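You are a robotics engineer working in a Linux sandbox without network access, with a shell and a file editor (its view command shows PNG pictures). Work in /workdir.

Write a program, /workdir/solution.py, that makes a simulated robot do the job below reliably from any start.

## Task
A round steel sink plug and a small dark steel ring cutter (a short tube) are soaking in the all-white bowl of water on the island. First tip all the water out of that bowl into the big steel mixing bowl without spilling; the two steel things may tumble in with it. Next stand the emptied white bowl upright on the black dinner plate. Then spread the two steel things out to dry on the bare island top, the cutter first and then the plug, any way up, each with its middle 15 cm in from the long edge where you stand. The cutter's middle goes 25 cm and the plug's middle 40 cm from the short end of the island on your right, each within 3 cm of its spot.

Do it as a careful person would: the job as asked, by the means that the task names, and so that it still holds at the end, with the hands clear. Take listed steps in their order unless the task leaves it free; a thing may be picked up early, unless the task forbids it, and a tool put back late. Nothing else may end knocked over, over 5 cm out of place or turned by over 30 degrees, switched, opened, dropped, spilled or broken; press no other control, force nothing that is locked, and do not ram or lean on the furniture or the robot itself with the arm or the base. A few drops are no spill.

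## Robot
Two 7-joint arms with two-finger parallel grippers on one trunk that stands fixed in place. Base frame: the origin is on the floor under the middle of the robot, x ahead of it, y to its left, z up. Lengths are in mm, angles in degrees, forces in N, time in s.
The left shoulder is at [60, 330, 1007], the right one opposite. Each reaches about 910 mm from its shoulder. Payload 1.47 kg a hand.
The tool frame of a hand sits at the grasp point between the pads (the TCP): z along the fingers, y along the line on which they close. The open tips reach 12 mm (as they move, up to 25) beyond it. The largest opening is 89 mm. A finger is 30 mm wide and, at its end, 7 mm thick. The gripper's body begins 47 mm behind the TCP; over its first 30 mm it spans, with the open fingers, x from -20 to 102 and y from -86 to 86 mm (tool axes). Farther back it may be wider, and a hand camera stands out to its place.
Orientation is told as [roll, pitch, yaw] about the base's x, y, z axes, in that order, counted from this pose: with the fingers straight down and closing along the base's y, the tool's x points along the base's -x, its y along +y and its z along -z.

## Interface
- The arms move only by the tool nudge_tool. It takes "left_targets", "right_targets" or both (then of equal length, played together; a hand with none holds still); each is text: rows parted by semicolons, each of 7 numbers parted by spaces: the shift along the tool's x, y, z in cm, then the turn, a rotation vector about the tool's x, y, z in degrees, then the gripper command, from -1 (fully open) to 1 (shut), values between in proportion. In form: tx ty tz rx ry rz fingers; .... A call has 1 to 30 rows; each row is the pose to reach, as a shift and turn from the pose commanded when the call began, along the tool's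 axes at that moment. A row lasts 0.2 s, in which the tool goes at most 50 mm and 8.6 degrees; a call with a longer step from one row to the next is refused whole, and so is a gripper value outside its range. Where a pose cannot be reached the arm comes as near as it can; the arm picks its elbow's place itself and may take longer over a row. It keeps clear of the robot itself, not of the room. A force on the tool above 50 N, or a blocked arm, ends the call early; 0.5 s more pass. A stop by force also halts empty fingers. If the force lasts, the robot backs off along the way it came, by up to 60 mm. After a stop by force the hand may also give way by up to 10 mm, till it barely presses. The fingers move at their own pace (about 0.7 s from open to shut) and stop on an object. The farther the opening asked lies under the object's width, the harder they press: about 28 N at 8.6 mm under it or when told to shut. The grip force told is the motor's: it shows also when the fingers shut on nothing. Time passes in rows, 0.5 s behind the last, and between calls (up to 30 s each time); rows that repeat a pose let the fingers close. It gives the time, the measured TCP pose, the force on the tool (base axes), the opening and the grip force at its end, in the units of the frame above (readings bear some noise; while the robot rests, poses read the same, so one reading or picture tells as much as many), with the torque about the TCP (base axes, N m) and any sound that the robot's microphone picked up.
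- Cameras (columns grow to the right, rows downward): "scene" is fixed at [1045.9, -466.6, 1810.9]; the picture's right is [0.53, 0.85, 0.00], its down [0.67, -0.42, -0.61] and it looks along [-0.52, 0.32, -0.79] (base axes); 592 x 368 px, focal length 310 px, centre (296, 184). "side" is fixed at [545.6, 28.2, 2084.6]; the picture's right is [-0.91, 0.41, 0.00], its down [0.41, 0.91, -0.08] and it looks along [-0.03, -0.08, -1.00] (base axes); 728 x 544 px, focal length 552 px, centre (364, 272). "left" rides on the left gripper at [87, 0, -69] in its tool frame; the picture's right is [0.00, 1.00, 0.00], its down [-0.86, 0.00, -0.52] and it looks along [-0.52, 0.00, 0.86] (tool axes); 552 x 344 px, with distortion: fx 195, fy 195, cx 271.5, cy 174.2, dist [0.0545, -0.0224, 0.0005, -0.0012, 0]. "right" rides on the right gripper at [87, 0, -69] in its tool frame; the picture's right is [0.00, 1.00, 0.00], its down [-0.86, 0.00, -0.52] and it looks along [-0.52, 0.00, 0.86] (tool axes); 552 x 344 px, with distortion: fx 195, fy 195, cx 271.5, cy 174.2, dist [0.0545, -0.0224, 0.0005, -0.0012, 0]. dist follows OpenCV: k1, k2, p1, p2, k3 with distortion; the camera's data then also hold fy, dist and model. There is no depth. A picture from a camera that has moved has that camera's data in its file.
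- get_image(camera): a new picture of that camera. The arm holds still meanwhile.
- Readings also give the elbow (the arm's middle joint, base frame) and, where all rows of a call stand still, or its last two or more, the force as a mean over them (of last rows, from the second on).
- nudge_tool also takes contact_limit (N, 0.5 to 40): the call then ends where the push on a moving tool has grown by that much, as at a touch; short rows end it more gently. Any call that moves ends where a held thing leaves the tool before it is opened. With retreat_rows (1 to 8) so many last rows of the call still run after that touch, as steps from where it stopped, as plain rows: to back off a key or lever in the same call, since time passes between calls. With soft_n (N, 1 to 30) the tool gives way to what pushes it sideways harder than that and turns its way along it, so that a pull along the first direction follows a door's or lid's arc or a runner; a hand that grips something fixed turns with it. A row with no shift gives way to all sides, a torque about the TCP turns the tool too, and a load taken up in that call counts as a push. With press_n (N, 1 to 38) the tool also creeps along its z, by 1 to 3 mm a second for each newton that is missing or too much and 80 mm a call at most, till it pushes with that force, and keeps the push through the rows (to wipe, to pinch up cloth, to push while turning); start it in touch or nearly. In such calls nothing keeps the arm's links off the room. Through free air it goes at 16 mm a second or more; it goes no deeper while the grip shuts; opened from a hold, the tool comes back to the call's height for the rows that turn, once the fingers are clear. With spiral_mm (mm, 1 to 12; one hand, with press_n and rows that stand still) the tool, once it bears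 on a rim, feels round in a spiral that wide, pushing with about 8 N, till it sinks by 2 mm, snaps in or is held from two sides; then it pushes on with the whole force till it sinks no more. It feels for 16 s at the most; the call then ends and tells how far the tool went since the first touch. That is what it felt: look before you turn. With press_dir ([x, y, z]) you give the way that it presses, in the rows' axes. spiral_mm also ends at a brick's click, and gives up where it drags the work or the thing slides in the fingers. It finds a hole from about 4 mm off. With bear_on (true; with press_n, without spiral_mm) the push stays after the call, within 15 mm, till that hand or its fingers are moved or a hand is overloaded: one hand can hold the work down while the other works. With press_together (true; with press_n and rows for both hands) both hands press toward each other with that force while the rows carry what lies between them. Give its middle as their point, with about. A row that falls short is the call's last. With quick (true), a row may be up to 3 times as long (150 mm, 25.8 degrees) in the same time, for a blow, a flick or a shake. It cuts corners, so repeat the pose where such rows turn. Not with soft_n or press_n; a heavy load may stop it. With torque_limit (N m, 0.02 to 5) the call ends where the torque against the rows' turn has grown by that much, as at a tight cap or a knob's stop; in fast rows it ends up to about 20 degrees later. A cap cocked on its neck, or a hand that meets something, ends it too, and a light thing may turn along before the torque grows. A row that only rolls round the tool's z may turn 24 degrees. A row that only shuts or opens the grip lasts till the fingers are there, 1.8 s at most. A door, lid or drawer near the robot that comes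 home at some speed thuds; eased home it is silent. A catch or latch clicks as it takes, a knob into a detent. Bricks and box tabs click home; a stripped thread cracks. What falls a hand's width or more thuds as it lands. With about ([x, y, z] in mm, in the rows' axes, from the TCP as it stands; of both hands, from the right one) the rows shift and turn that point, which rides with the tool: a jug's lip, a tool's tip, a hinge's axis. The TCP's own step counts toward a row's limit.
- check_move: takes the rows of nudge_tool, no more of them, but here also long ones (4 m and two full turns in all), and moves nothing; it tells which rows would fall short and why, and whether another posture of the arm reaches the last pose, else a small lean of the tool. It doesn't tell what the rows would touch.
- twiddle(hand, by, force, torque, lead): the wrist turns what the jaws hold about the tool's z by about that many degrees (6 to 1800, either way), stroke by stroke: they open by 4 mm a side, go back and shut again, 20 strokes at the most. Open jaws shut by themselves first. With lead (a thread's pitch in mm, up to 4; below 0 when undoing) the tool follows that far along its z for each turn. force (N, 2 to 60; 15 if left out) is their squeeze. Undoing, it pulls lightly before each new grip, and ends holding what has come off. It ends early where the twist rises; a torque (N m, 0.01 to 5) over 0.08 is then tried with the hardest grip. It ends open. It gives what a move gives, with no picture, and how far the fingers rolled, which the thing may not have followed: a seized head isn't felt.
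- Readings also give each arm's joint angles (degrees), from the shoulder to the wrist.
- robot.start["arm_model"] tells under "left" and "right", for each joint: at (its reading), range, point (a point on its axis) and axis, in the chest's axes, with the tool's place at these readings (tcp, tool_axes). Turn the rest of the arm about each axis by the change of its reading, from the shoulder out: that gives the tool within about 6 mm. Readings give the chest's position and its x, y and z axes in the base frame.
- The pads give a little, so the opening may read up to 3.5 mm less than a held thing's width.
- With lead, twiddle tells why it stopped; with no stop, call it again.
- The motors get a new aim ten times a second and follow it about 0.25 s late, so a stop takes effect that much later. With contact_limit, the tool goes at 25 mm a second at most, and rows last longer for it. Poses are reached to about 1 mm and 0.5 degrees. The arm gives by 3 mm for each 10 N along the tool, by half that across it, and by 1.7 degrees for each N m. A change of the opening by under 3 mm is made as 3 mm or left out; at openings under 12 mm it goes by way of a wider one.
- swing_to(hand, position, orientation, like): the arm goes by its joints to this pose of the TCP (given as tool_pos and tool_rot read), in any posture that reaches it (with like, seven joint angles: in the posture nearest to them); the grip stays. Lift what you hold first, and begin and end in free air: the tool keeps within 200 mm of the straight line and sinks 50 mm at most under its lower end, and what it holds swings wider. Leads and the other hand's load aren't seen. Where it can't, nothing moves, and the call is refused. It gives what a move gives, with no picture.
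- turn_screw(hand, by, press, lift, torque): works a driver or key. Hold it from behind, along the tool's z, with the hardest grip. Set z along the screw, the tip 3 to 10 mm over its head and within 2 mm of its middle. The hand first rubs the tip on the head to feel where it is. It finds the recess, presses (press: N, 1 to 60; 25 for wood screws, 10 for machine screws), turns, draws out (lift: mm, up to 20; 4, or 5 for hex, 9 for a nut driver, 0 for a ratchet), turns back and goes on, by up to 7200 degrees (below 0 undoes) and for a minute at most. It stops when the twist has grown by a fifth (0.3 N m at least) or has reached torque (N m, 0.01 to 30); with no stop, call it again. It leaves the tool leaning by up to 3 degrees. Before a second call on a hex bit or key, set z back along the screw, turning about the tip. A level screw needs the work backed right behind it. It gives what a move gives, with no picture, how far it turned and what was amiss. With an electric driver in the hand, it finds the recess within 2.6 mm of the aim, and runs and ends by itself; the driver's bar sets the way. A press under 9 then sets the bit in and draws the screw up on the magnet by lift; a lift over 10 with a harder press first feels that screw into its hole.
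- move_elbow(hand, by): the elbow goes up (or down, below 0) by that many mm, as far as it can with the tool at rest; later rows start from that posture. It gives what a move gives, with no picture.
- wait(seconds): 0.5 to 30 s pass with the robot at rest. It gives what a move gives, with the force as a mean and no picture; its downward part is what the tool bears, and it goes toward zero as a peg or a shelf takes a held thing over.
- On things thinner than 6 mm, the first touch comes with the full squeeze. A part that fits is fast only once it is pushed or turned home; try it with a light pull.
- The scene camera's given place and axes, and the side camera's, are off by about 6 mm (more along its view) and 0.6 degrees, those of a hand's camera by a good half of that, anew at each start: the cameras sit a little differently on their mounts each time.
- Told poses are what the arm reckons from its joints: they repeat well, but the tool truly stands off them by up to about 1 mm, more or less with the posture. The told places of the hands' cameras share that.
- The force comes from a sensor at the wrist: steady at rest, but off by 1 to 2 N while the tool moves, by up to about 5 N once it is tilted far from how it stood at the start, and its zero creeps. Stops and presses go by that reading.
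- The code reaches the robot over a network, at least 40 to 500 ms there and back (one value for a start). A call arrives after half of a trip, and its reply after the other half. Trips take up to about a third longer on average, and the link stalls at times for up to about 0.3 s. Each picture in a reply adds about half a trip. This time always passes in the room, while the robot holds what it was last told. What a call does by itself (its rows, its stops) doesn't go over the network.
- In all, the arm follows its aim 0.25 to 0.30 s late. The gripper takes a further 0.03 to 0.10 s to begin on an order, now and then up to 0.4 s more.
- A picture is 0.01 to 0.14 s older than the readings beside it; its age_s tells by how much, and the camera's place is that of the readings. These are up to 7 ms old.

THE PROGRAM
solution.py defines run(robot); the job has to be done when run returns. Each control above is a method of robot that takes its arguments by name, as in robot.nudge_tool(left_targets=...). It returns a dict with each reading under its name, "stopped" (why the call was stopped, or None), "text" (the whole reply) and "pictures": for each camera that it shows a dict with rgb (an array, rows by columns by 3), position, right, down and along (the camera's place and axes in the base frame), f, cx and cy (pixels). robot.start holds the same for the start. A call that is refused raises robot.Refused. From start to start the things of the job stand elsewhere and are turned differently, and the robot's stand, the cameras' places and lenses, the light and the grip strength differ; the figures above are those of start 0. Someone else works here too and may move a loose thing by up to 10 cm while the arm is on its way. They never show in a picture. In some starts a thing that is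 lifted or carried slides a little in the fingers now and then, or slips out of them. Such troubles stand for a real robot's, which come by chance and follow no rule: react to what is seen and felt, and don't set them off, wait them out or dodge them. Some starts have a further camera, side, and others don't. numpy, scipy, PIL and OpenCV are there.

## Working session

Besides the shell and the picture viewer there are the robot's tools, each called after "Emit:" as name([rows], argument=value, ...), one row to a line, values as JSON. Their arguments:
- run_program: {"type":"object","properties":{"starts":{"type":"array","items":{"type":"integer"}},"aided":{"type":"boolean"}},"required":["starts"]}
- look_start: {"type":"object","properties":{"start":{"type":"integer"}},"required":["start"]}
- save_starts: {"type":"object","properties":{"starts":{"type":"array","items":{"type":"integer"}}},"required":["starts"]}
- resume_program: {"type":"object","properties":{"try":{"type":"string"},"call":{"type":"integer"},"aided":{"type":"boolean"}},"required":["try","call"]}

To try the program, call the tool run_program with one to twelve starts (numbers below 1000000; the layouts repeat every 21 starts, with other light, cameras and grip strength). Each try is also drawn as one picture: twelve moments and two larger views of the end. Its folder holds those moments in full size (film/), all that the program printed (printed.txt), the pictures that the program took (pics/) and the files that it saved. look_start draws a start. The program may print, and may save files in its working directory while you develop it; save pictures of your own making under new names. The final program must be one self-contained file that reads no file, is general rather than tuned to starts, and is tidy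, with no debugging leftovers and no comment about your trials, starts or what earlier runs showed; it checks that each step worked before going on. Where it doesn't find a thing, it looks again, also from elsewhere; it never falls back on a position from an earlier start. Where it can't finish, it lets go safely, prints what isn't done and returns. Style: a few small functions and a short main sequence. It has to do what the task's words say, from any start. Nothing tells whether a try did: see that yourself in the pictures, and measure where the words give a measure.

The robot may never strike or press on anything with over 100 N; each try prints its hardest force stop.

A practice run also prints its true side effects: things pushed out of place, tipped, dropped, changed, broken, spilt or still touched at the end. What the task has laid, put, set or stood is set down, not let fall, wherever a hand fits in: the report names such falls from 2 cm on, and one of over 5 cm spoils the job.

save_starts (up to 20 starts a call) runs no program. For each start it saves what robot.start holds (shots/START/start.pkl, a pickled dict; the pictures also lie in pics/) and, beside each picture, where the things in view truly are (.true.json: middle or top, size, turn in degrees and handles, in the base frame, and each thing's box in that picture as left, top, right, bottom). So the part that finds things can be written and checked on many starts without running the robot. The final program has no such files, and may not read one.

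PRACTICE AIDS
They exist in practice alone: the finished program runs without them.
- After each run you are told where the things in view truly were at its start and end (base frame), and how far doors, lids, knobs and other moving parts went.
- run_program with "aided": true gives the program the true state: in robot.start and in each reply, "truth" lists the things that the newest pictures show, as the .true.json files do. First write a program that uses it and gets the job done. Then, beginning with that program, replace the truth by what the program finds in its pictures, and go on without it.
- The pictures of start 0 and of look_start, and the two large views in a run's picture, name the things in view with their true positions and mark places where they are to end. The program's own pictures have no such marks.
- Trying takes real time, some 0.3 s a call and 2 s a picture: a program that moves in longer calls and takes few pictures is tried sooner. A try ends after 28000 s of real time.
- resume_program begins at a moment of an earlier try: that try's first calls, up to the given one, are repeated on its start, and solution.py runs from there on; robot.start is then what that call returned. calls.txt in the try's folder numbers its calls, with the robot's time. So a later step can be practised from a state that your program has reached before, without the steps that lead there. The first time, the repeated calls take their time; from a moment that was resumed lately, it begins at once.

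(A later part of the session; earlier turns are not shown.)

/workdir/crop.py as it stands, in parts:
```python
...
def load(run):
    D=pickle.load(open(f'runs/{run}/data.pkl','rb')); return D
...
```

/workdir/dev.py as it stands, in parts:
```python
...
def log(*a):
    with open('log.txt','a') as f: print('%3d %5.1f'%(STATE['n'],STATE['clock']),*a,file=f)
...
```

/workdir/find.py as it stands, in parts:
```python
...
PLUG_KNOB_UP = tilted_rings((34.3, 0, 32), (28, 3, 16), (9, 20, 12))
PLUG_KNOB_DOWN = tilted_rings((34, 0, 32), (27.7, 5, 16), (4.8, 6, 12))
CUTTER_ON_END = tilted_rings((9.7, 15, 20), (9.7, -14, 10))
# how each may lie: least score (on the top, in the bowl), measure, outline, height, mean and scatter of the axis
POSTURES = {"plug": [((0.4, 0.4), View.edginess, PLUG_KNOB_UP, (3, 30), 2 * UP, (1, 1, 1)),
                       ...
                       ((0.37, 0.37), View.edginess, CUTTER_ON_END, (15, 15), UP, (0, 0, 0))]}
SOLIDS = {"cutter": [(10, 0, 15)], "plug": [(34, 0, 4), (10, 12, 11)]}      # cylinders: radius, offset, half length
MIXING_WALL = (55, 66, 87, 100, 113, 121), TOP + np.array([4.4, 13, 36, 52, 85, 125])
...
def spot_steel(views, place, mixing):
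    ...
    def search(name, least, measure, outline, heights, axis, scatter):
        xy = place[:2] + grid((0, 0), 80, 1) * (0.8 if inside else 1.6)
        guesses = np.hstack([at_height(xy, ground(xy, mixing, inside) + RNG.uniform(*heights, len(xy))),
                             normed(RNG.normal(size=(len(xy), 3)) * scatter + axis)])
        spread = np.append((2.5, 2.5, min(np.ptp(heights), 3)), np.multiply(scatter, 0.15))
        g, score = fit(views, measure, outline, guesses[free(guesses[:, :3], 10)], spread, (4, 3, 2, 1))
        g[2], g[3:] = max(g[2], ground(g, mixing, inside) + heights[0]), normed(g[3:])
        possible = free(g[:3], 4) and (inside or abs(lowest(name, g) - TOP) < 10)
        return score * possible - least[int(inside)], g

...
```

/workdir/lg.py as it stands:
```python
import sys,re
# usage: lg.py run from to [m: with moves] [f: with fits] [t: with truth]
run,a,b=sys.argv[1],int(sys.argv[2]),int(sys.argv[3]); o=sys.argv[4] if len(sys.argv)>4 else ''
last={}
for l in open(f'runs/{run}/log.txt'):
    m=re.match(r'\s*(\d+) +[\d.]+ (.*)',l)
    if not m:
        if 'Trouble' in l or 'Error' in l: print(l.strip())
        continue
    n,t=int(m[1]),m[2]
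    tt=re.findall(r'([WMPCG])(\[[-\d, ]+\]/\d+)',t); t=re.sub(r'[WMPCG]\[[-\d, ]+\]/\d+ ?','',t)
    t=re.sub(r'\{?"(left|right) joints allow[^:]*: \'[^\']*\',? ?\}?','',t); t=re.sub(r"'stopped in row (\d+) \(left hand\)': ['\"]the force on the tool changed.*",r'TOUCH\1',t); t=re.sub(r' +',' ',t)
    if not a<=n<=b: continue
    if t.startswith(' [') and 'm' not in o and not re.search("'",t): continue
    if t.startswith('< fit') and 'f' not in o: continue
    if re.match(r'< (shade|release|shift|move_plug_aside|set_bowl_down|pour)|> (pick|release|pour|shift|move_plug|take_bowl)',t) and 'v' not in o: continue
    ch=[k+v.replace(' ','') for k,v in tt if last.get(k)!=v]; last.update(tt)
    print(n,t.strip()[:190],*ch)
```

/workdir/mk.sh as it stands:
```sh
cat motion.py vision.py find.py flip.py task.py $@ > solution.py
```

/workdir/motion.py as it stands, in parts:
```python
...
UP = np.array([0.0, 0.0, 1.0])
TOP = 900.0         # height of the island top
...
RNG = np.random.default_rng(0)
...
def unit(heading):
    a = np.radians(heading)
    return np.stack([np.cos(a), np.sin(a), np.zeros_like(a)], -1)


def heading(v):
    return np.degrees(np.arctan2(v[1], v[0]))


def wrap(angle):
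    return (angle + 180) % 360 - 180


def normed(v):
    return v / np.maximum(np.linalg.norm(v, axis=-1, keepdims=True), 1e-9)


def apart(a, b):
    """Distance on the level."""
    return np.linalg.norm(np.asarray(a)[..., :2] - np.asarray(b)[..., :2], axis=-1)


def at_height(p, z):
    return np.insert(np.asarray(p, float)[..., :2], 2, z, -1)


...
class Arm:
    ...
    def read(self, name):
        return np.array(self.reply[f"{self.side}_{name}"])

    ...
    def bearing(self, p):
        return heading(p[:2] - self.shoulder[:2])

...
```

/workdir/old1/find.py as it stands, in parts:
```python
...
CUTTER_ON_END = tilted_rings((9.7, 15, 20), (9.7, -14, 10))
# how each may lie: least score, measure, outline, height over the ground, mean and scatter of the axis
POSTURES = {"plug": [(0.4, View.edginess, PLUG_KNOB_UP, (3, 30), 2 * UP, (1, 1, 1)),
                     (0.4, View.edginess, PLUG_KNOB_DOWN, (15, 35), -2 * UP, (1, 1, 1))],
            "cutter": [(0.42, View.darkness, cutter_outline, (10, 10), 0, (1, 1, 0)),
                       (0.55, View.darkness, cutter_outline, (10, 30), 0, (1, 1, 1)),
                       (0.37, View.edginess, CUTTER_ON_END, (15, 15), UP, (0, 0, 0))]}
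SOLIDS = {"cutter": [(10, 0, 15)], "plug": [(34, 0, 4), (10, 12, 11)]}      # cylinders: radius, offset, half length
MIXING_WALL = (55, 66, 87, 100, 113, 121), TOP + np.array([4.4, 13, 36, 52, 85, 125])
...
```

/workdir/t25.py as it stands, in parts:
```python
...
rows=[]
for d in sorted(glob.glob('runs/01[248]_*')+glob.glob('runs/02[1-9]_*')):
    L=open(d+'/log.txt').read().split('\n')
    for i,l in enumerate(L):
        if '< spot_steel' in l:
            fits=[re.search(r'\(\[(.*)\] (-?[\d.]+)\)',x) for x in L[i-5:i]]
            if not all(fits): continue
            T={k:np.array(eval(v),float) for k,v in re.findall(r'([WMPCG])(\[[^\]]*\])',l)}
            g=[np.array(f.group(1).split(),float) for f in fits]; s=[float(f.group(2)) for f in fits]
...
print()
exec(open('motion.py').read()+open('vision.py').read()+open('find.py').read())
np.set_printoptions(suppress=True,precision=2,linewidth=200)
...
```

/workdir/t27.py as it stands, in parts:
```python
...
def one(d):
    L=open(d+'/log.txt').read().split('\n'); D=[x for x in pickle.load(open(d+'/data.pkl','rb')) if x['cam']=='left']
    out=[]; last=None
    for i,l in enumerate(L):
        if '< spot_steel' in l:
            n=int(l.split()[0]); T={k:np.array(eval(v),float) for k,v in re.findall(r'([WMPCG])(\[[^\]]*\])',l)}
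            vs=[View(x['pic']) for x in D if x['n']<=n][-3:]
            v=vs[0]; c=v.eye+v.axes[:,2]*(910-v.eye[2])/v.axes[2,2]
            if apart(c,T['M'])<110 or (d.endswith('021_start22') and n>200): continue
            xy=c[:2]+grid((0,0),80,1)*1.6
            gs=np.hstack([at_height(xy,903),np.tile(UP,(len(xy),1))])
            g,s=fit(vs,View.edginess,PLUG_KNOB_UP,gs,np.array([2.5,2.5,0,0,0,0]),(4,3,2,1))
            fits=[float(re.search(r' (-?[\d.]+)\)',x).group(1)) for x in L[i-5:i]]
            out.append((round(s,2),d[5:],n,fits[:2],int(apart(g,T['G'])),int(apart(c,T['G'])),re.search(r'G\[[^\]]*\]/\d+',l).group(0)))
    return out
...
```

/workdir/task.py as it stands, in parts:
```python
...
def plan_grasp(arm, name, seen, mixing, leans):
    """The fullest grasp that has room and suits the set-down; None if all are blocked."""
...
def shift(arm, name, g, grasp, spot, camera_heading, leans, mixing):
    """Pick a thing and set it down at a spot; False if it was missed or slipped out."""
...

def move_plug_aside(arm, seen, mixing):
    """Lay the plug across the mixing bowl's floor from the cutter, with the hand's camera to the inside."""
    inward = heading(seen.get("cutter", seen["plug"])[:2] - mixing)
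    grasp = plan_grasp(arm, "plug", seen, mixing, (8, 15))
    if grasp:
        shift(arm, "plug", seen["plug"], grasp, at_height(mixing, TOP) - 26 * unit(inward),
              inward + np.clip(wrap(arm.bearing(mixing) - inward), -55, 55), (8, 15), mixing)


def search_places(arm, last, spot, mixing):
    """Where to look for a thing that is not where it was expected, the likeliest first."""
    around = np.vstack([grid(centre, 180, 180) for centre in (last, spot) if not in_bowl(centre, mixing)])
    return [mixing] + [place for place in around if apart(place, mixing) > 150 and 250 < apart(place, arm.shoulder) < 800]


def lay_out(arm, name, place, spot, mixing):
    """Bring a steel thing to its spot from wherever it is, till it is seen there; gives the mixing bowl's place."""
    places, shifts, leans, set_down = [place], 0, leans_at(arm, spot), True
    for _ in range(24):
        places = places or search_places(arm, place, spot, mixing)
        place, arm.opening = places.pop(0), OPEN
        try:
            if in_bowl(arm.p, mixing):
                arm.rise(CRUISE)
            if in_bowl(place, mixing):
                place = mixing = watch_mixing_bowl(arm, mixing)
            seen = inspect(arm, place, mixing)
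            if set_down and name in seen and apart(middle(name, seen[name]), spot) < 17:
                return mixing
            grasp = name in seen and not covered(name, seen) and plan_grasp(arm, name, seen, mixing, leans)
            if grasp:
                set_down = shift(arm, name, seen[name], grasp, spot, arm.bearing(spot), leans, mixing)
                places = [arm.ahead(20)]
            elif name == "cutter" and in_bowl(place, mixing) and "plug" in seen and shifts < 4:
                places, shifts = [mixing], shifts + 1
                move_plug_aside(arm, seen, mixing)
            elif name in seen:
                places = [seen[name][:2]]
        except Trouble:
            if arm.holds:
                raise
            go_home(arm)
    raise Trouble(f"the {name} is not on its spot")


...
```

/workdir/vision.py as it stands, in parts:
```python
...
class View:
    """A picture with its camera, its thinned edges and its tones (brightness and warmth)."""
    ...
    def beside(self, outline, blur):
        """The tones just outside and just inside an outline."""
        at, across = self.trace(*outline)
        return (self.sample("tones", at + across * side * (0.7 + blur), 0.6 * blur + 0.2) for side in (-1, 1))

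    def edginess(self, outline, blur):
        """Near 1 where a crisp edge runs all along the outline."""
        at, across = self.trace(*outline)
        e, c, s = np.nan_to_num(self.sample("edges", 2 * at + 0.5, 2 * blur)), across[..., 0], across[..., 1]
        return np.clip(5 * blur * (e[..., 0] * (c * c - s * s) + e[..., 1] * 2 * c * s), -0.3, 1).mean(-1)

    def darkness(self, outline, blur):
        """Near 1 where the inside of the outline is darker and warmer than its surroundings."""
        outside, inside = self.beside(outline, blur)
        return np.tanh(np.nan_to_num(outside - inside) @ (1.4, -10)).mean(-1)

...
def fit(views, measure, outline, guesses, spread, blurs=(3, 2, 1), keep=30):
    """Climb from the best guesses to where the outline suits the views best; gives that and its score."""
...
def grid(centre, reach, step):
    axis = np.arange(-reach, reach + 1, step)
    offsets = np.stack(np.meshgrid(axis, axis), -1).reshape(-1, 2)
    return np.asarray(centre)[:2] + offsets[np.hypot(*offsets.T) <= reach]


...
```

View /workdir/v/a.png

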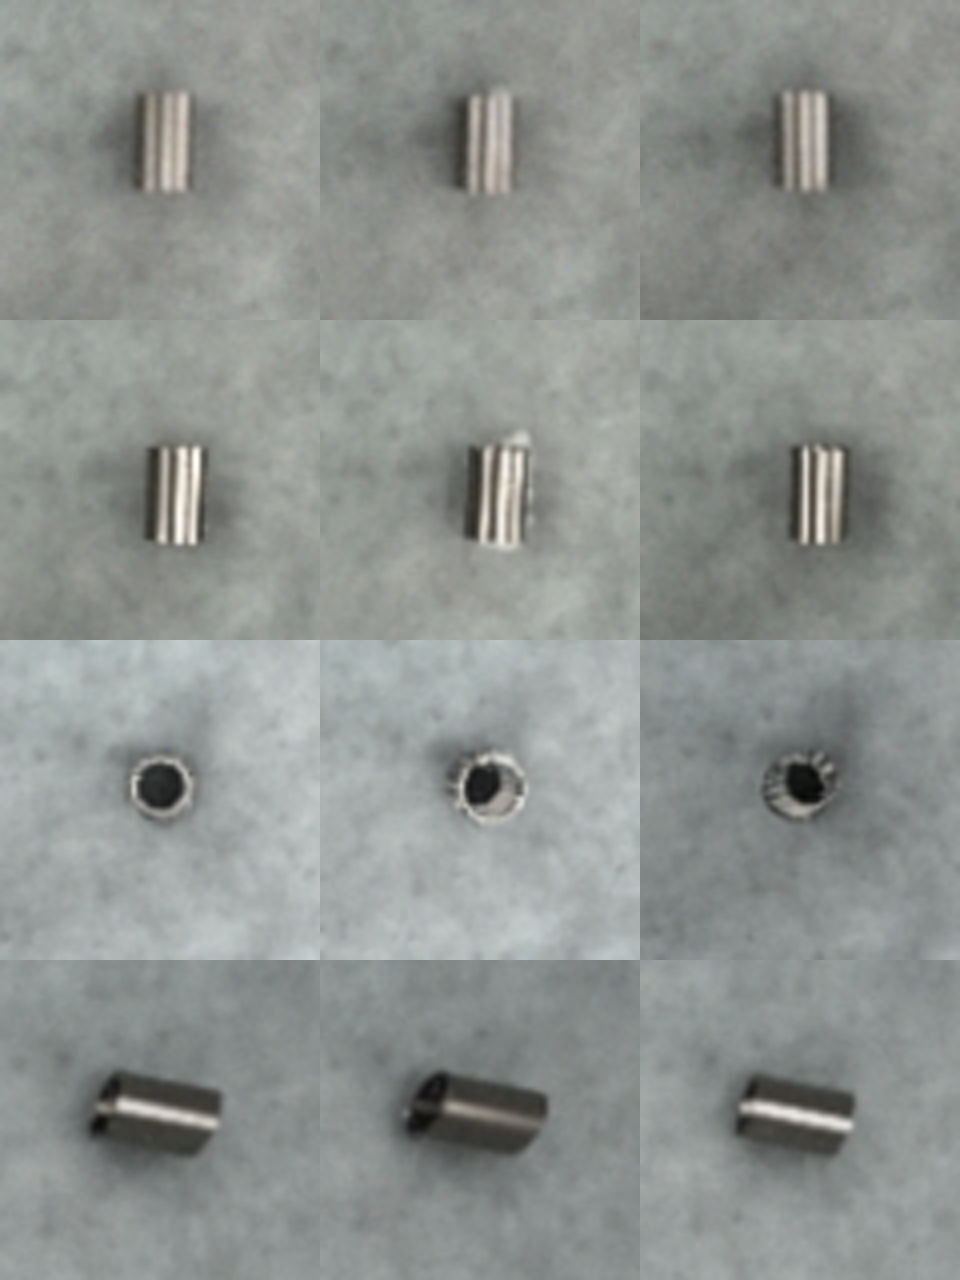

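View /workdir/runs/023_start35/film.png

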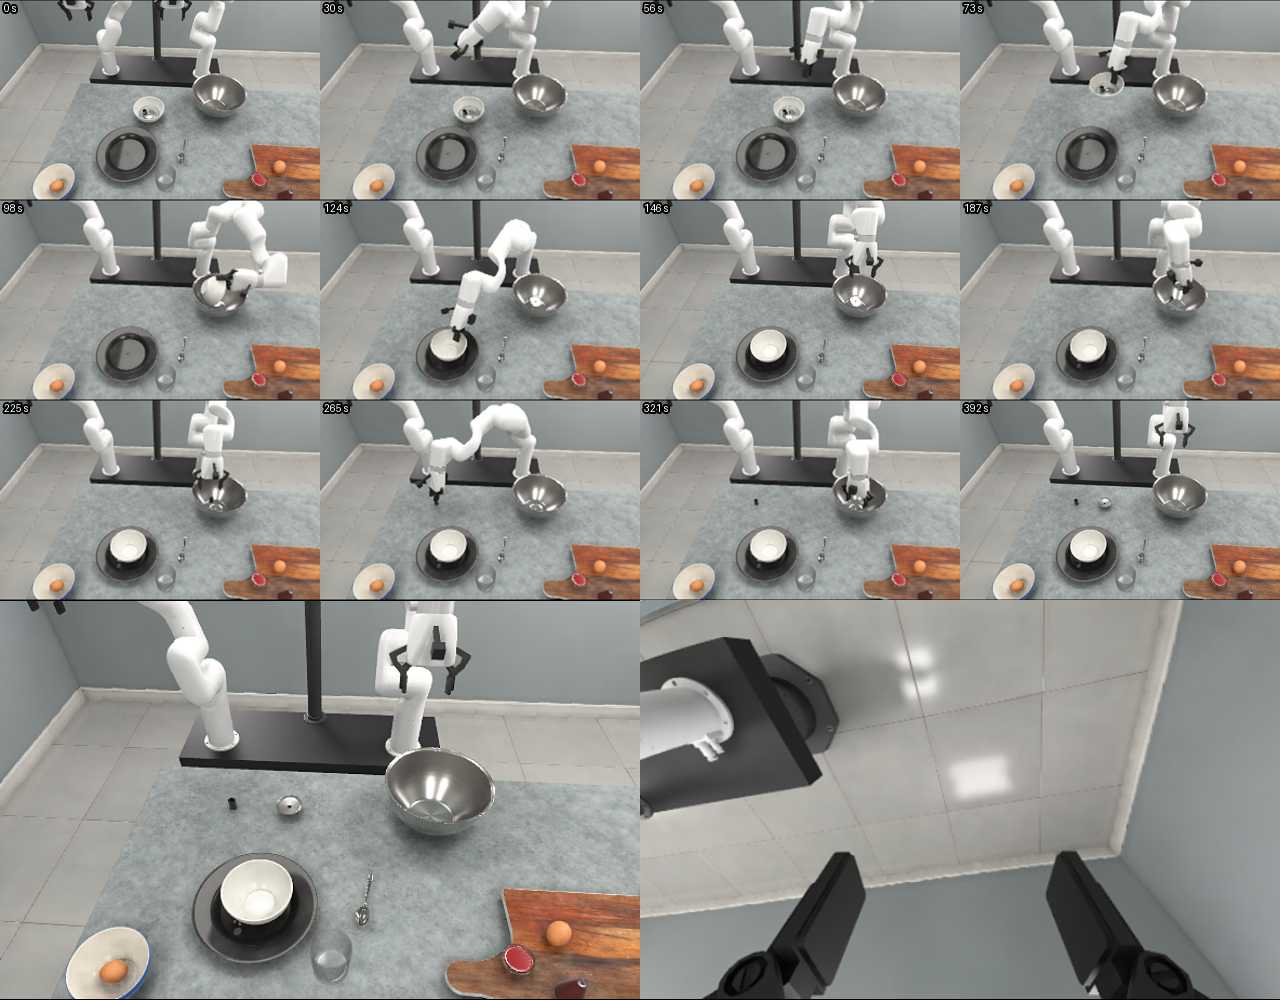

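```bash
cd /workdir && cat > t28.py <<'EOF'
import glob,pickle,re,sys,numpy as np
exec(open('motion.py').read()+open('vision.py').read()+open('find.py').read())
np.set_printoptions(suppress=True,precision=2,linewidth=200)
from multiprocessing import Pool
def both(v,o,b): return (v.edginess(o,b)+v.darkness(o,b))/2
def one(d):
    L=open(d+'/log.txt').read().split('\n'); D=[x for x in pickle.load(open(d+'/data.pkl','rb')) if x['cam']=='left']
    out=[]; last=None
    for i,l in enumerate(L):
        if '< spot_steel' in l:
            n=int(l.split()[0]); T={k:np.array(eval(v),float) for k,v in re.findall(r'([WMPCG])(\[[^\]]*\])',l)}
            vs=[View(x['pic']) for x in D if x['n']<=n][-3:]
            v=vs[0]; c=v.eye+v.axes[:,2]*(910-v.eye[2])/v.axes[2,2]
            if apart(c,T['M'])<110 or (d.endswith('021_start22') and n>150): continue
            xy=c[:2]+grid((0,0),80,1)*1.6
            gs=np.hstack([at_height(xy,910),normed(RNG.normal(size=(len(xy),3))*(1,1,0))])
            r=[d[5:],n]
            for m in (View.darkness,View.edginess,both):
                g,s=fit(vs,m,cutter_outline,gs,np.array([2.5,2.5,0,.15,.15,0]),(4,3,2,1))
                r+=[round(float(s),2),g[:2].round().astype(int).tolist()]
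            out.append(r+[re.search(r'C\[[^\]]*\]/\d+',l).group(0)])
    return out
R=sum(Pool(4).map(one,sorted(glob.glob('runs/02[1-9]_*'))),[])
pickle.dump(R,open('t28.pkl','wb'))
for r in sorted(R,key=lambda r:r[6]): print(*r)
EOF
time python3 t28.py > t28.txt; wc -l t28.txt; awk '{print}' t28.txt | sed 's/, /,/g' | head -75
```

```text
88 t28.txt
023_start33 457 0.24 [161,-279] 0.28 [167,-280] 0.17 [162,-279] C[340,14,953]/117
023_start34 198 0.22 [494,-50] 0.27 [474,-63] 0.17 [500,-48] C[480,-211,910]/90
021_start17 231 0.18 [480,-36] 0.28 [495,-51] 0.18 [463,-65] C[484,-209,910]/90
021_start20 186 0.25 [492,-2] 0.33 [470,-15] 0.18 [498,2] C[480,202,943]/90
022_start11 246 0.16 [324,68] 0.24 [241,220] 0.18 [318,136] C[511,282,950]/83
022_start11 305 0.26 [505,-48] 0.28 [476,-62] 0.18 [506,-49] C[511,282,950]/83
022_start26 193 0.21 [390,419] 0.22 [425,420] 0.18 [396,411] C[525,295,910]/90
023_start29 164 0.2 [530,12] 0.25 [555,-21] 0.18 [531,10] C[531,233,954]/164
023_start33 322 0.21 [373,-96] 0.27 [401,-58] 0.18 [375,-95] C[340,14,953]/117
023_start33 360 0.28 [164,-262] 0.28 [167,-90] 0.18 [130,-296] C[340,14,953]/117
023_start33 371 0.21 [376,-40] 0.22 [384,-39] 0.18 [224,-175] C[340,14,953]/117
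023_start33 393 0.19 [224,-13] 0.18 [198,60] 0.18 [349,86] C[340,14,953]/117
023_start33 419 0.18 [373,-95] 0.26 [401,-57] 0.18 [373,-96] C[340,14,953]/117
023_start33 468 0.19 [372,-94] 0.23 [197,-125] 0.18 [224,-176] C[340,14,953]/117
023_start35 200 0.2 [531,11] 0.25 [553,2] 0.18 [527,5] C[533,-162,916]/175
023_start30 316 0.25 [494,61] 0.28 [472,42] 0.19 [493,55] C[484,-114,910]/90
021_start19 150 0.2 [469,-35] 0.25 [460,-48] 0.2 [463,-62] C[482,-211,910]/90
022_start24 244 0.24 [503,-47] 0.29 [473,-61] 0.2 [472,-73] C[482,-213,910]/90
022_start25 163 0.22 [483,69] 0.29 [497,48] 0.2 [474,65] C[476,-120,910]/90
023_start27 162 0.27 [494,50] 0.32 [483,26] 0.2 [490,40] C[474,-107,910]/90
021_start0 150 0.26 [543,-51] 0.31 [522,-64] 0.21 [542,-63] C[539,-220,910]/90
021_start18 152 0.18 [478,66] 0.25 [500,55] 0.21 [472,32] C[484,-112,910]/90
021_start23 151 0.24 [536,62] 0.3 [549,34] 0.21 [523,61] C[523,-109,910]/90
021_start53 260 0.24 [503,104] 0.26 [484,78] 0.21 [501,90] C[478,-211,910]/90
023_start28 161 0.21 [474,70] 0.23 [503,47] 0.21 [470,35] C[477,-108,910]/90
022_start11 257 0.23 [522,148] 0.3 [487,131] 0.22 [523,137] C[511,282,950]/83
022_start22 200 0.28 [550,16] 0.29 [533,2] 0.22 [549,-4] C[542,-158,910]/90
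023_start31 161 0.28 [548,50] 0.26 [530,22] 0.22 [547,38] C[527,-109,910]/90
022_start11 208 0.24 [522,149] 0.32 [487,131] 0.23 [522,138] C[511,282,950]/83
023_start53 267 0.26 [499,-42] 0.29 [483,-77] 0.23 [498,-64] C[522,276,946]/90
023_start36 251 0.28 [546,6] 0.3 [536,-17] 0.24 [545,-7] C[560,243,945]/90
022_start11 279 0.21 [520,140] 0.38 [484,152] 0.26 [483,152] C[511,282,950]/83
023_start29 115 0.3 [523,-161] 0.29 [530,-155] 0.28 [530,-155] C[531,233,954]/164
023_start29 175 0.32 [524,-157] 0.28 [533,-163] 0.28 [524,-160] C[531,233,954]/164
023_start33 382 0.35 [628,-171] 0.33 [613,-191] 0.31 [629,-170] C[340,14,953]/117
023_start35 211 0.38 [542,-165] 0.33 [541,-167] 0.34 [536,-169] C[533,-162,916]/175
023_start35 150 0.37 [540,-171] 0.35 [535,-169] 0.35 [536,-169] C[533,-162,916]/175
022_start11 268 0.46 [785,132] 0.25 [649,-48] 0.4 [794,129] C[511,282,950]/83
023_start33 311 0.49 [332,-374] 0.39 [333,-374] 0.42 [332,-374] C[340,14,953]/117
023_start33 190 0.54 [331,-374] 0.36 [333,-374] 0.44 [332,-374] C[340,14,953]/117
023_start33 349 0.55 [332,-374] 0.38 [333,-374] 0.45 [332,-374] C[340,14,953]/117
023_start33 408 0.56 [331,-374] 0.4 [333,-374] 0.46 [332,-374] C[340,14,953]/117
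023_start33 446 0.54 [332,-374] 0.4 [333,-374] 0.47 [332,-374] C[340,14,953]/117
023_start34 150 0.75 [482,-212] 0.49 [482,-212] 0.62 [482,-212] C[480,-211,910]/90
022_start11 163 0.74 [486,-211] 0.53 [486,-211] 0.63 [486,-211] C[511,282,950]/83
022_start11 316 0.75 [486,-211] 0.5 [486,-211] 0.63 [486,-211] C[511,282,950]/83
022_start24 169 0.77 [469,11] 0.51 [469,11] 0.64 [469,11] C[470,9,910]/90
021_start53 217 0.8 [481,-212] 0.5 [480,-212] 0.65 [481,-212] C[478,-211,910]/90
023_start34 209 0.77 [482,-212] 0.53 [482,-212] 0.65 [482,-212] C[480,-211,910]/90
021_start19 161 0.79 [479,-212] 0.53 [479,-212] 0.66 [479,-212] C[482,-211,910]/90
023_start53 218 0.81 [480,-213] 0.52 [480,-213] 0.66 [480,-213] C[522,276,946]/90
023_start53 278 0.8 [480,-213] 0.52 [480,-213] 0.66 [480,-213] C[522,276,946]/90
021_start53 182 0.8 [470,-198] 0.53 [470,-198] 0.67 [470,-198] C[468,-196,910]/90
022_start24 195 0.79 [482,-211] 0.56 [481,-211] 0.67 [481,-211] C[482,-213,910]/90
022_start24 255 0.79 [481,-211] 0.55 [481,-211] 0.67 [481,-211] C[482,-213,910]/90
021_start19 106 0.8 [480,-212] 0.56 [479,-212] 0.68 [479,-212] C[482,-211,910]/90
021_start17 242 0.86 [483,-212] 0.53 [483,-211] 0.69 [483,-211] C[484,-209,910]/90
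021_start18 107 0.87 [487,-112] 0.51 [487,-112] 0.69 [487,-112] C[484,-112,910]/90
022_start26 118 0.82 [527,298] 0.56 [527,297] 0.69 [527,298] C[525,295,910]/90
023_start28 113 0.85 [479,-108] 0.52 [479,-108] 0.69 [479,-108] C[477,-108,910]/90
023_start36 262 0.86 [530,-162] 0.53 [530,-162] 0.69 [530,-162] C[560,243,945]/90
021_start17 162 0.84 [483,-211] 0.56 [483,-211] 0.7 [483,-211] C[484,-209,910]/90
021_start18 163 0.87 [487,-112] 0.54 [487,-112] 0.7 [487,-112] C[484,-112,910]/90
021_start20 197 0.82 [480,-164] 0.58 [480,-164] 0.7 [480,-164] C[480,202,943]/90
022_start11 235 0.8 [486,-211] 0.6 [486,-211] 0.7 [486,-211] C[511,282,950]/83
022_start24 147 0.79 [474,65] 0.61 [474,65] 0.7 [474,65] C[475,63,910]/90
022_start26 204 0.82 [527,298] 0.58 [527,297] 0.7 [527,298] C[525,295,910]/90
023_start28 172 0.85 [479,-108] 0.54 [479,-107] 0.7 [479,-107] C[477,-108,910]/90
023_start30 268 0.82 [488,-112] 0.59 [488,-112] 0.7 [488,-112] C[484,-114,910]/90
023_start30 327 0.83 [488,-113] 0.56 [488,-113] 0.7 [488,-113] C[484,-114,910]/90
021_start0 161 0.86 [540,-222] 0.55 [540,-222] 0.71 [540,-222] C[539,-220,910]/90
021_start20 142 0.83 [480,-164] 0.59 [480,-164] 0.71 [480,-164] C[480,202,943]/90
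022_start22 152 0.87 [549,-153] 0.55 [549,-153] 0.71 [549,-153] C[542,-158,910]/90
022_start22 211 0.88 [549,-153] 0.55 [549,-153] 0.71 [549,-153] C[542,-158,910]/90
022_start25 174 0.86 [478,-117] 0.56 [478,-117] 0.71 [478,-117] C[476,-120,910]/90
real	2m50.328s
user	5m10.001s
sys	0m6.295s
```

```bash
cd /workdir && python3 - <<'EOF'
s=open('t28.py').read()
s=s.replace("def both(v,o,b): return (v.edginess(o,b)+v.darkness(o,b))/2",'''def W(a,b):
    def m(v,o,bl):
        x,y=v.beside(o,bl); return np.tanh(np.nan_to_num(x-y)@(a,b)).mean(-1)
    return m''').replace("(View.darkness,View.edginess,both)","(W(1.4,-10),W(1.0,-14),W(0.5,-16))").replace("t28.pkl","t29.pkl")
open('t29.py','w').write(s)
EOF
python3 t29.py | sed 's/, /,/g' > t29.txt; sed -n 24,52p t29.txt
```

```text
023_start27 162 0.27 [494,50] 0.3 [495,55] 0.32 [495,55] C[474,-107,910]/90
023_start30 316 0.25 [494,61] 0.3 [495,60] 0.32 [495,60] C[484,-114,910]/90
021_start0 150 0.26 [543,-51] 0.31 [542,-44] 0.33 [542,-44] C[539,-220,910]/90
023_start36 251 0.28 [546,6] 0.31 [545,13] 0.33 [545,13] C[560,243,945]/90
023_start53 267 0.26 [499,-42] 0.31 [499,-42] 0.33 [499,-42] C[522,276,946]/90
023_start31 161 0.28 [548,50] 0.32 [548,57] 0.34 [547,57] C[527,-109,910]/90
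023_start35 150 0.37 [540,-171] 0.38 [539,-171] 0.35 [539,-171] C[533,-162,916]/175
022_start22 200 0.28 [550,16] 0.34 [549,16] 0.36 [549,16] C[542,-158,910]/90
022_start11 208 0.24 [522,149] 0.33 [522,138] 0.37 [522,137] C[511,282,950]/83
022_start11 257 0.23 [522,148] 0.33 [522,137] 0.37 [522,137] C[511,282,950]/83
022_start11 305 0.26 [505,-48] 0.32 [470,-76] 0.39 [470,-76] C[511,282,950]/83
023_start35 211 0.38 [542,-164] 0.41 [542,-165] 0.39 [541,-165] C[533,-162,916]/175
022_start24 244 0.24 [503,-47] 0.36 [467,-71] 0.43 [467,-72] C[482,-213,910]/90
022_start11 279 0.21 [520,140] 0.34 [483,150] 0.46 [483,151] C[511,282,950]/83
022_start11 268 0.46 [785,132] 0.54 [785,132] 0.56 [785,132] C[511,282,950]/83
023_start33 311 0.49 [332,-374] 0.6 [332,-374] 0.64 [332,-374] C[340,14,953]/117
023_start33 446 0.54 [332,-374] 0.66 [332,-374] 0.7 [332,-375] C[340,14,953]/117
023_start33 190 0.54 [331,-374] 0.66 [331,-374] 0.71 [331,-374] C[340,14,953]/117
023_start33 349 0.55 [332,-374] 0.67 [331,-375] 0.72 [331,-375] C[340,14,953]/117
023_start33 408 0.56 [331,-374] 0.68 [332,-374] 0.72 [331,-374] C[340,14,953]/117
023_start34 150 0.75 [482,-212] 0.79 [482,-212] 0.76 [482,-212] C[480,-211,910]/90
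023_start34 209 0.77 [482,-212] 0.8 [482,-212] 0.78 [482,-212] C[480,-211,910]/90
022_start11 235 0.8 [486,-211] 0.82 [486,-211] 0.79 [486,-211] C[511,282,950]/83
022_start24 147 0.79 [474,65] 0.82 [474,65] 0.79 [474,65] C[475,63,910]/90
022_start24 169 0.77 [469,11] 0.81 [469,11] 0.79 [469,11] C[470,9,910]/90
021_start19 106 0.8 [480,-212] 0.83 [480,-212] 0.8 [480,-212] C[482,-211,910]/90
021_start19 161 0.79 [479,-212] 0.82 [479,-212] 0.8 [479,-212] C[482,-211,910]/90
022_start11 163 0.74 [486,-211] 0.81 [486,-211] 0.81 [486,-211] C[511,282,950]/83
022_start11 316 0.75 [486,-211] 0.82 [486,-211] 0.82 [486,-211] C[511,282,950]/83
```

```bash
cd /workdir && python3 - <<'EOF'
def rep(s,a,b):
    assert s.count(a)==1,(s.count(a),a)
    return s.replace(a,b)
f=open('find.py').read()
a=f.index('# how each may lie'); b=f.index('SOLIDS =')
f=f[:a]+'''# how each may lie: least score, measure, outline, height over the ground, mean and scatter of the axis
POSTURES = {"plug": [(0.4, View.edginess, PLUG_KNOB_UP, (3, 30), 2 * UP, (1, 1, 1)),
                     (0.4, View.edginess, PLUG_KNOB_DOWN, (15, 35), -2 * UP, (1, 1, 1))],
            "cutter": [(0.42, View.darkness, cutter_outline, (10, 10), 0, (1, 1, 0)),
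                       (0.55, View.darkness, cutter_outline, (10, 30), 0, (1, 1, 1)),
                       (0.37, View.edginess, CUTTER_ON_END, (15, 15), UP, (0, 0, 0))]}
'''+f[b:]
f=rep(f,"least[int(inside)]","least")
open('find.py','w').write(f)
t=open('task.py').read()
a=t.index('def move_plug_aside'); b=t.index('def search_places')
t=t[:a]+'''def move_plug_aside(arm, seen, mixing):
    """Lay the plug across the mixing bowl's floor from the cutter, which is under its raised side if unseen."""
    plug = seen["plug"]
    cutter = seen["cutter"][:2] if "cutter" in seen else plug[:2] - 40 * plug[3:5] * np.sign(plug[5])
    inward, grasp = heading(cutter - mixing), plan_grasp(arm, "plug", seen, mixing, (8, 15))
    spot = at_height(mixing, TOP) - np.clip(58 - apart(cutter, mixing), 26, 35) * unit(inward)
    camera = inward + np.clip(wrap(arm.bearing(mixing) - inward), -55, 55)
    if grasp:
        shift(arm, "plug", plug, grasp, spot, camera, (8, 15), mixing)


'''+t[b:]
t=rep(t,"shifts < 4","shifts < 7")
open('task.py','w').write(t)
EOF
sh mk.sh dev.py; python3 -c "import solution"
```

```text
(no output)
```

Emit:
run_program(starts=[33,30,37,38,39,40,41,42,43,44], aided=true)

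```text
start 33: the program ran to its end; ended at 469 s after 242 calls; force stops 0; side effects: none; picture: runs/024_start33/film.png
truly, at the start (base frame, mm): cereal bowl middle [410.0, -180.0, 934.0], turned -90.0 degrees; steel mixing bowl middle [342.0, 276.0, 962.0], turned 5.0 degrees; dinner plate middle [630.0, -250.0, 912.0], turned -90.0 degrees; dark steel cookie cutter middle [410.0, -202.0, 930.0], turned -90.0 degrees; concrete island top top [614.0, 480.0, 900.0], turned -90.0 degrees; plug middle [410.0, -180.0, 921.0], turned -90.0 degrees; teaspoon middle [590.0, -10.0, 907.0], turned -10.0 degrees
truly, at the end (base frame, mm): cereal bowl middle [637.0, -256.0, 940.0], turned -75.0 degrees; steel mixing bowl middle [342.0, 276.0, 962.0], turned 5.0 degrees; dinner plate middle [630.0, -250.0, 912.0], turned -90.0 degrees; dark steel cookie cutter middle [333.0, -367.0, 910.0], turned 22.0 degrees; plug middle [331.0, -214.0, 913.0], turned -101.0 degrees

start 30: the program ran to its end; ended at 1054 s after 630 calls; force stops 0; side effects: none; picture: runs/024_start30/film.png
truly, at the start (base frame, mm): cereal bowl middle [560.0, 70.0, 934.0], turned -90.0 degrees; steel mixing bowl middle [514.0, 475.0, 962.0], turned -17.0 degrees; dinner plate middle [780.0, 0.0, 912.0], turned -90.0 degrees; dark steel cookie cutter middle [560.0, 48.0, 930.0], turned -90.0 degrees; concrete island top top [764.0, 730.0, 900.0], turned -90.0 degrees; plug middle [560.0, 70.0, 921.0], turned -90.0 degrees
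truly, at the end (base frame, mm): cereal bowl middle [788.0, 5.0, 940.0], turned -89.0 degrees; steel mixing bowl middle [514.0, 473.0, 962.0], turned -17.0 degrees; dinner plate middle [780.0, 0.0, 912.0], turned -90.0 degrees; dark steel cookie cutter middle [477.0, -106.0, 910.0], turned -136.0 degrees; concrete island top top [764.0, 730.0, 900.0], turned -90.0 degrees; plug middle [482.0, 39.0, 913.0], turned -107.0 degrees
truly, parts that move: top right island unit pan drawer slides from 0 (shut) to 685 (open) mm: 0 at the start, 0 to 0 on the way, 0 at the end; middle right island unit pan drawer slides from 0 (shut) to 685 (open) mm: 0 at the start, 0 to 0 on the way, 0 at the end; right middle island unit door turns from 0 (shut) to 108 (open) degrees: 0 at the start, 0 to 0 on the way, 0 at the end

start 37: the program ran to its end; ended at 285 s after 177 calls; force stops 0; side effects: none; picture: runs/024_start37/film.png
truly, at the start (base frame, mm): cereal bowl middle [610.0, 70.0, 934.0], turned -90.0 degrees; steel mixing bowl middle [513.0, 365.0, 962.0], turned 68.0 degrees; dinner plate middle [830.0, 0.0, 912.0], turned -90.0 degrees; dark steel cookie cutter middle [610.0, 48.0, 930.0], turned -90.0 degrees; concrete island top top [814.0, 730.0, 900.0], turned -90.0 degrees; plug middle [610.0, 70.0, 921.0], turned -90.0 degrees
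truly, at the end (base frame, mm): cereal bowl middle [826.0, 9.0, 940.0], turned -87.0 degrees; steel mixing bowl middle [513.0, 366.0, 962.0], turned 68.0 degrees; dinner plate middle [830.0, 0.0, 912.0], turned -90.0 degrees; dark steel cookie cutter middle [533.0, -114.0, 910.0], turned -134.0 degrees; plug middle [530.0, 37.0, 913.0], turned 74.0 degrees
truly, parts that move: top right island unit pan drawer slides from 0 (shut) to 685 (open) mm: 0 at the start, 0 to 0 on the way, 0 at the end; middle right island unit pan drawer slides from 0 (shut) to 685 (open) mm: 0 at the start, 0 to 0 on the way, 0 at the end

start 38: the program ran to its end; ended at 360 s after 216 calls; force stops 0; side effects: none; picture: runs/024_start38/film.png
truly, at the start (base frame, mm): cereal bowl middle [560.0, -30.0, 934.0], turned -90.0 degrees; steel mixing bowl middle [473.0, 389.0, 962.0], turned 152.0 degrees; dinner plate middle [780.0, -100.0, 912.0], turned -90.0 degrees; dark steel cookie cutter middle [560.0, -52.0, 930.0], turned -90.0 degrees; concrete island top top [764.0, 630.0, 900.0], turned -90.0 degrees; plug middle [560.0, -30.0, 921.0], turned -90.0 degrees
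truly, at the end (base frame, mm): cereal bowl middle [777.0, -92.0, 940.0], turned -85.0 degrees; steel mixing bowl middle [473.0, 389.0, 962.0], turned 152.0 degrees; dinner plate middle [780.0, -100.0, 912.0], turned -90.0 degrees; dark steel cookie cutter middle [488.0, -213.0, 910.0], turned -52.0 degrees; concrete island top top [764.0, 630.0, 900.0], turned -90.0 degrees; plug middle [481.0, -57.0, 913.0], turned 65.0 degrees
truly, parts that move: top right island unit pan drawer slides from 0 (shut) to 685 (open) mm: 0 at the start, 0 to 0 on the way, 0 at the end; middle right island unit pan drawer slides from 0 (shut) to 685 (open) mm: 0 at the start, 0 to 0 on the way, 0 at the end; right middle island unit door turns from 0 (shut) to 108 (open) degrees: 0 at the start, 0 to 0 on the way, 0 at the end

start 39: the program ran to its end; ended at 363 s after 212 calls; force stops 0; side effects: none; picture: runs/024_start39/film.png
truly, at the start (base frame, mm): cereal bowl middle [560.0, 70.0, 934.0], turned -90.0 degrees; steel mixing bowl middle [489.0, 327.0, 962.0], turned -99.0 degrees; dinner plate middle [780.0, 0.0, 912.0], turned -90.0 degrees; dark steel cookie cutter middle [560.0, 48.0, 930.0], turned -90.0 degrees; concrete island top top [764.0, 730.0, 900.0], turned -90.0 degrees; plug middle [560.0, 70.0, 921.0], turned -90.0 degrees
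truly, at the end (base frame, mm): cereal bowl middle [785.0, 4.0, 940.0], turned -86.0 degrees; steel mixing bowl middle [489.0, 327.0, 962.0], turned -99.0 degrees; dinner plate middle [780.0, 0.0, 912.0], turned -90.0 degrees; dark steel cookie cutter middle [484.0, -114.0, 910.0], turned 44.0 degrees; concrete island top top [764.0, 730.0, 900.0], turned -90.0 degrees; plug middle [484.0, 35.0, 913.0], turned -38.0 degrees
truly, parts that move: top right island unit pan drawer slides from 0 (shut) to 685 (open) mm: 0 at the start, 0 to 0 on the way, 0 at the end; middle right island unit pan drawer slides from 0 (shut) to 685 (open) mm: 0 at the start, 0 to 0 on the way, 0 at the end

start 40: the program ran to its end; ended at 338 s after 218 calls; force stops 0; side effects: none; picture: runs/024_start40/film.png
truly, at the start (base frame, mm): cereal bowl middle [560.0, -30.0, 934.0], turned -90.0 degrees; steel mixing bowl middle [483.0, 255.0, 962.0], turned 177.0 degrees; dinner plate middle [780.0, -100.0, 912.0], turned -90.0 degrees; dark steel cookie cutter middle [560.0, -52.0, 930.0], turned -90.0 degrees; concrete island top top [764.0, 630.0, 900.0], turned -90.0 degrees; plug middle [560.0, -30.0, 921.0], turned -90.0 degrees
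truly, at the end (base frame, mm): cereal bowl middle [776.0, -95.0, 940.0], turned -85.0 degrees; steel mixing bowl middle [479.0, 258.0, 962.0], turned 176.0 degrees; dinner plate middle [780.0, -100.0, 912.0], turned -90.0 degrees; dark steel cookie cutter middle [480.0, -210.0, 910.0], turned -52.0 degrees; plug middle [482.0, -64.0, 913.0], turned -3.0 degrees
truly, parts that move: top right island unit pan drawer slides from 0 (shut) to 685 (open) mm: 0 at the start, 0 to 0 on the way, 0 at the end; middle right island unit pan drawer slides from 0 (shut) to 685 (open) mm: 0 at the start, 0 to 0 on the way, 0 at the end

start 41: the program ran to its end; ended at 351 s after 215 calls; force stops 0; side effects: none; picture: runs/024_start41/film.png
truly, at the start (base frame, mm): cereal bowl middle [560.0, 20.0, 934.0], turned -90.0 degrees; steel mixing bowl middle [474.0, 460.0, 962.0], turned -84.0 degrees; dinner plate middle [780.0, -50.0, 912.0], turned -90.0 degrees; dark steel cookie cutter middle [560.0, -2.0, 930.0], turned -90.0 degrees; concrete island top top [764.0, 680.0, 900.0], turned -90.0 degrees; plug middle [560.0, 20.0, 921.0], turned -90.0 degrees
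truly, at the end (base frame, mm): cereal bowl middle [785.0, -49.0, 940.0], turned -87.0 degrees; steel mixing bowl middle [475.0, 457.0, 962.0], turned -84.0 degrees; dinner plate middle [780.0, -50.0, 912.0], turned -90.0 degrees; dark steel cookie cutter middle [481.0, -163.0, 910.0], turned 40.0 degrees; plug middle [480.0, -15.0, 913.0], turned -85.0 degrees
truly, parts that move: top right island unit pan drawer slides from 0 (shut) to 685 (open) mm: 0 at the start, 0 to 0 on the way, 0 at the end; middle right island unit pan drawer slides from 0 (shut) to 685 (open) mm: 0 at the start, 0 to 0 on the way, 0 at the end; right middle island unit door turns from 0 (shut) to 108 (open) degrees: 0 at the start, 0 to 0 on the way, 0 at the end

start 42: the program ran to its end; ended at 265 s after 176 calls; force stops 0; side effects: none; picture: runs/024_start42/film.png
truly, at the start (base frame, mm): cereal bowl middle [610.0, -30.0, 934.0], turned -90.0 degrees; steel mixing bowl middle [516.0, 305.0, 962.0], turned -73.0 degrees; dinner plate middle [830.0, -100.0, 912.0], turned -90.0 degrees; dark steel cookie cutter middle [610.0, -52.0, 930.0], turned -90.0 degrees; concrete island top top [814.0, 630.0, 900.0], turned -90.0 degrees; plug middle [610.0, -30.0, 921.0], turned -90.0 degrees
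truly, at the end (base frame, mm): cereal bowl middle [819.0, -92.0, 940.0], turned -87.0 degrees; steel mixing bowl middle [516.0, 305.0, 962.0], turned -73.0 degrees; dinner plate middle [830.0, -100.0, 912.0], turned -90.0 degrees; dark steel cookie cutter middle [529.0, -210.0, 910.0], turned -48.0 degrees; concrete island top top [814.0, 630.0, 900.0], turned -90.0 degrees; plug middle [534.0, -65.0, 913.0], turned 154.0 degrees
truly, parts that move: top right island unit pan drawer slides from 0 (shut) to 685 (open) mm: 0 at the start, 0 to 0 on the way, 0 at the end; middle right island unit pan drawer slides from 0 (shut) to 685 (open) mm: 0 at the start, 0 to 0 on the way, 0 at the end

start 43: the program ran to its end; ended at 375 s after 216 calls; force stops 0; side effects: none; picture: runs/024_start43/film.png
truly, at the start (base frame, mm): cereal bowl middle [610.0, 20.0, 934.0], turned -90.0 degrees; steel mixing bowl middle [545.0, 312.0, 962.0], turned 96.0 degrees; dinner plate middle [830.0, -50.0, 912.0], turned -90.0 degrees; dark steel cookie cutter middle [610.0, -2.0, 930.0], turned -90.0 degrees; concrete island top top [814.0, 680.0, 900.0], turned -90.0 degrees; plug middle [610.0, 20.0, 921.0], turned -90.0 degrees
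truly, at the end (base frame, mm): cereal bowl middle [833.0, -46.0, 940.0], turned -89.0 degrees; steel mixing bowl middle [545.0, 313.0, 962.0], turned 96.0 degrees; dinner plate middle [830.0, -50.0, 912.0], turned -90.0 degrees; dark steel cookie cutter middle [535.0, -165.0, 910.0], turned 44.0 degrees; concrete island top top [814.0, 680.0, 900.0], turned -90.0 degrees; plug middle [532.0, -11.0, 913.0], turned 3.0 degrees
truly, parts that move: top right island unit pan drawer slides from 0 (shut) to 685 (open) mm: 0 at the start, 0 to 0 on the way, 0 at the end; middle right island unit pan drawer slides from 0 (shut) to 685 (open) mm: 0 at the start, 0 to 0 on the way, 0 at the end

start 44: the program ran to its end; ended at 409 s after 217 calls; force stops 0; side effects: none; picture: runs/024_start44/film.png
truly, at the start (base frame, mm): cereal bowl middle [610.0, 70.0, 934.0], turned -90.0 degrees; steel mixing bowl middle [535.0, 370.0, 962.0], turned 106.0 degrees; dinner plate middle [737.0, -166.0, 912.0], turned 92.0 degrees; dark steel cookie cutter middle [610.0, 48.0, 930.0], turned -90.0 degrees; concrete island top top [814.0, 730.0, 900.0], turned -90.0 degrees; plug middle [610.0, 70.0, 921.0], turned -90.0 degrees
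truly, at the end (base frame, mm): cereal bowl middle [734.0, -162.0, 940.0], turned -101.0 degrees; steel mixing bowl middle [534.0, 372.0, 962.0], turned 105.0 degrees; dinner plate middle [737.0, -166.0, 912.0], turned 92.0 degrees; dark steel cookie cutter middle [534.0, -113.0, 910.0], turned -133.0 degrees; concrete island top top [814.0, 730.0, 900.0], turned -90.0 degrees; plug middle [528.0, 41.0, 913.0], turned -118.0 degrees
truly, parts that move: top right island unit pan drawer slides from 0 (shut) to 685 (open) mm: 0 at the start, 0 to 0 on the way, 0 at the end; middle right island unit pan drawer slides from 0 (shut) to 685 (open) mm: 0 at the start, 0 to 0 on the way, 0 at the end
```

```bash
cd /workdir; python3 lg.py 024_start30 60 700 | cut -c1-190 | grep -v "check:" | grep -v "locate\|lay_out"
```

```text
83 < spot_steel {plug:[506.38 507.82 923.98 0.1 -0.51 0.85]}
84 < plan_grasp ([512.6 492.2 952.9] R(y28 l34) 19)
92 < pick True
120 < spot_steel {plug:[522.23 448.63 909.21 -0.04 0.1 0.99] cutter:[504.32 518.53 914.4 -0.99 -0.16 0. ]}
120 < covered False
121 < plan_grasp ([505.2 513.4 937.6] R(y-81 l2) 30)
129 < pick True
137 [499 150 968] F [0.3, -0.1, 0.2] gap 0.0 q [19, 0, 3, 117, 1, 61, -25] 'stopped in row 8 (left hand)': 'the held thing left the tool; the commanded pose is now the measured o'} C[454,231
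148 < spot_steel {} C[387,319,910]/90
164 < spot_steel {plug:[522.07 448.59 909.28 -0.06 0.09 0.99]}
165 < plan_grasp ([519.8 455.9 942.3] R(y94 l3) 19)
173 < pick True
201 < spot_steel {plug:[508.72 498.46 908.68 0.02 -0.03 1. ]}
202 < plan_grasp ([514.1 495.7 942.1] R(y-21 l5) 19)
210 < pick True
238 < spot_steel {plug:[522.22 440.33 911.94 -0.08 0.21 0.97]}
239 < plan_grasp ([516.2 450.1 944.1] R(y141 l7) 19)
248 < pick True M[514,474,962]/0
277 < spot_steel {plug:[509.64 497.21 907.7 -0.02 -0.04 1. ]}
278 < plan_grasp ([508.5 491.9 941.2] R(y-100 l5) 19)
287 < pick True
316 < spot_steel {plug:[518.08 438.36 912.59 -0.05 0.23 0.97]}
317 < plan_grasp ([513.8 448.5 944.9] R(y134 l8) 19)
326 < pick True
355 < spot_steel {plug:[513.87 496.26 907.4 -0.02 0.02 1. ]}
356 < plan_grasp ([517. 493.8 941.3] R(y-40 l9) 19)
364 < pick True
392 < spot_steel {plug:[511.75 434.36 914.6 -0.03 0.27 0.96]}
408 < spot_steel {plug:[511.63 434.2 913.75 -0.01 0.27 0.96]}
420 < spot_steel {}
431 < spot_steel {}
442 < spot_steel {plug:[ 354.47 -178.4 933.99 -0.81 0.05 0.59]}
453 < spot_steel {plug:[709.66 10.39 930.71 -0.93 0.36 0.11]} W[950,-240,934]/0
464 < spot_steel {plug:[346.27 125.34 926.27 -0.8 0. 0.6 ]} W[788,5,940]/0
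480 < spot_steel {plug:[511.56 434.36 914.45 -0.02 0.28 0.96]}
491 < spot_steel {plug:[ 349.14 -165.3 927.29 -0.83 -0.03 0.56]}
502 < spot_steel {}
513 < spot_steel {}
524 < spot_steel {}
535 < spot_steel {cutter:[387.66 317.56 910. -0.8 -0.6 0. ]}
535 < covered False
536 < plan_grasp ([385.7 316.1 927.1] R(y-143 l0) 20)
545 < pick True C[387,318,946]/89
568 < spot_steel {cutter:[ 477.33 -107.89 910. -0.7 0.72 0. ]} C[477,-106,910]/90
584 < spot_steel {plug:[511.67 434.35 914.02 0.01 0.3 0.96]}
584 < covered False
585 < plan_grasp ([505.2 443.6 944.9] R(y2 l17) 19)
593 < pick True M[514,473,962]/0
616 < spot_steel {plug:[481.59 37.35 903. 0.04 -0.02 1. ] cutter:[ 477.34 -107.59 910. -0.7 0.72 0. ]} G[482,39,913]/0
627 < spot_steel {cutter:[ 477.4 -107.98 910. 0.7 -0.71 0. ]}
627 > let_go (. [559.2 70.3])
627 > go_home (.)
630 < go_home None
630 < let_go None
630 END
```

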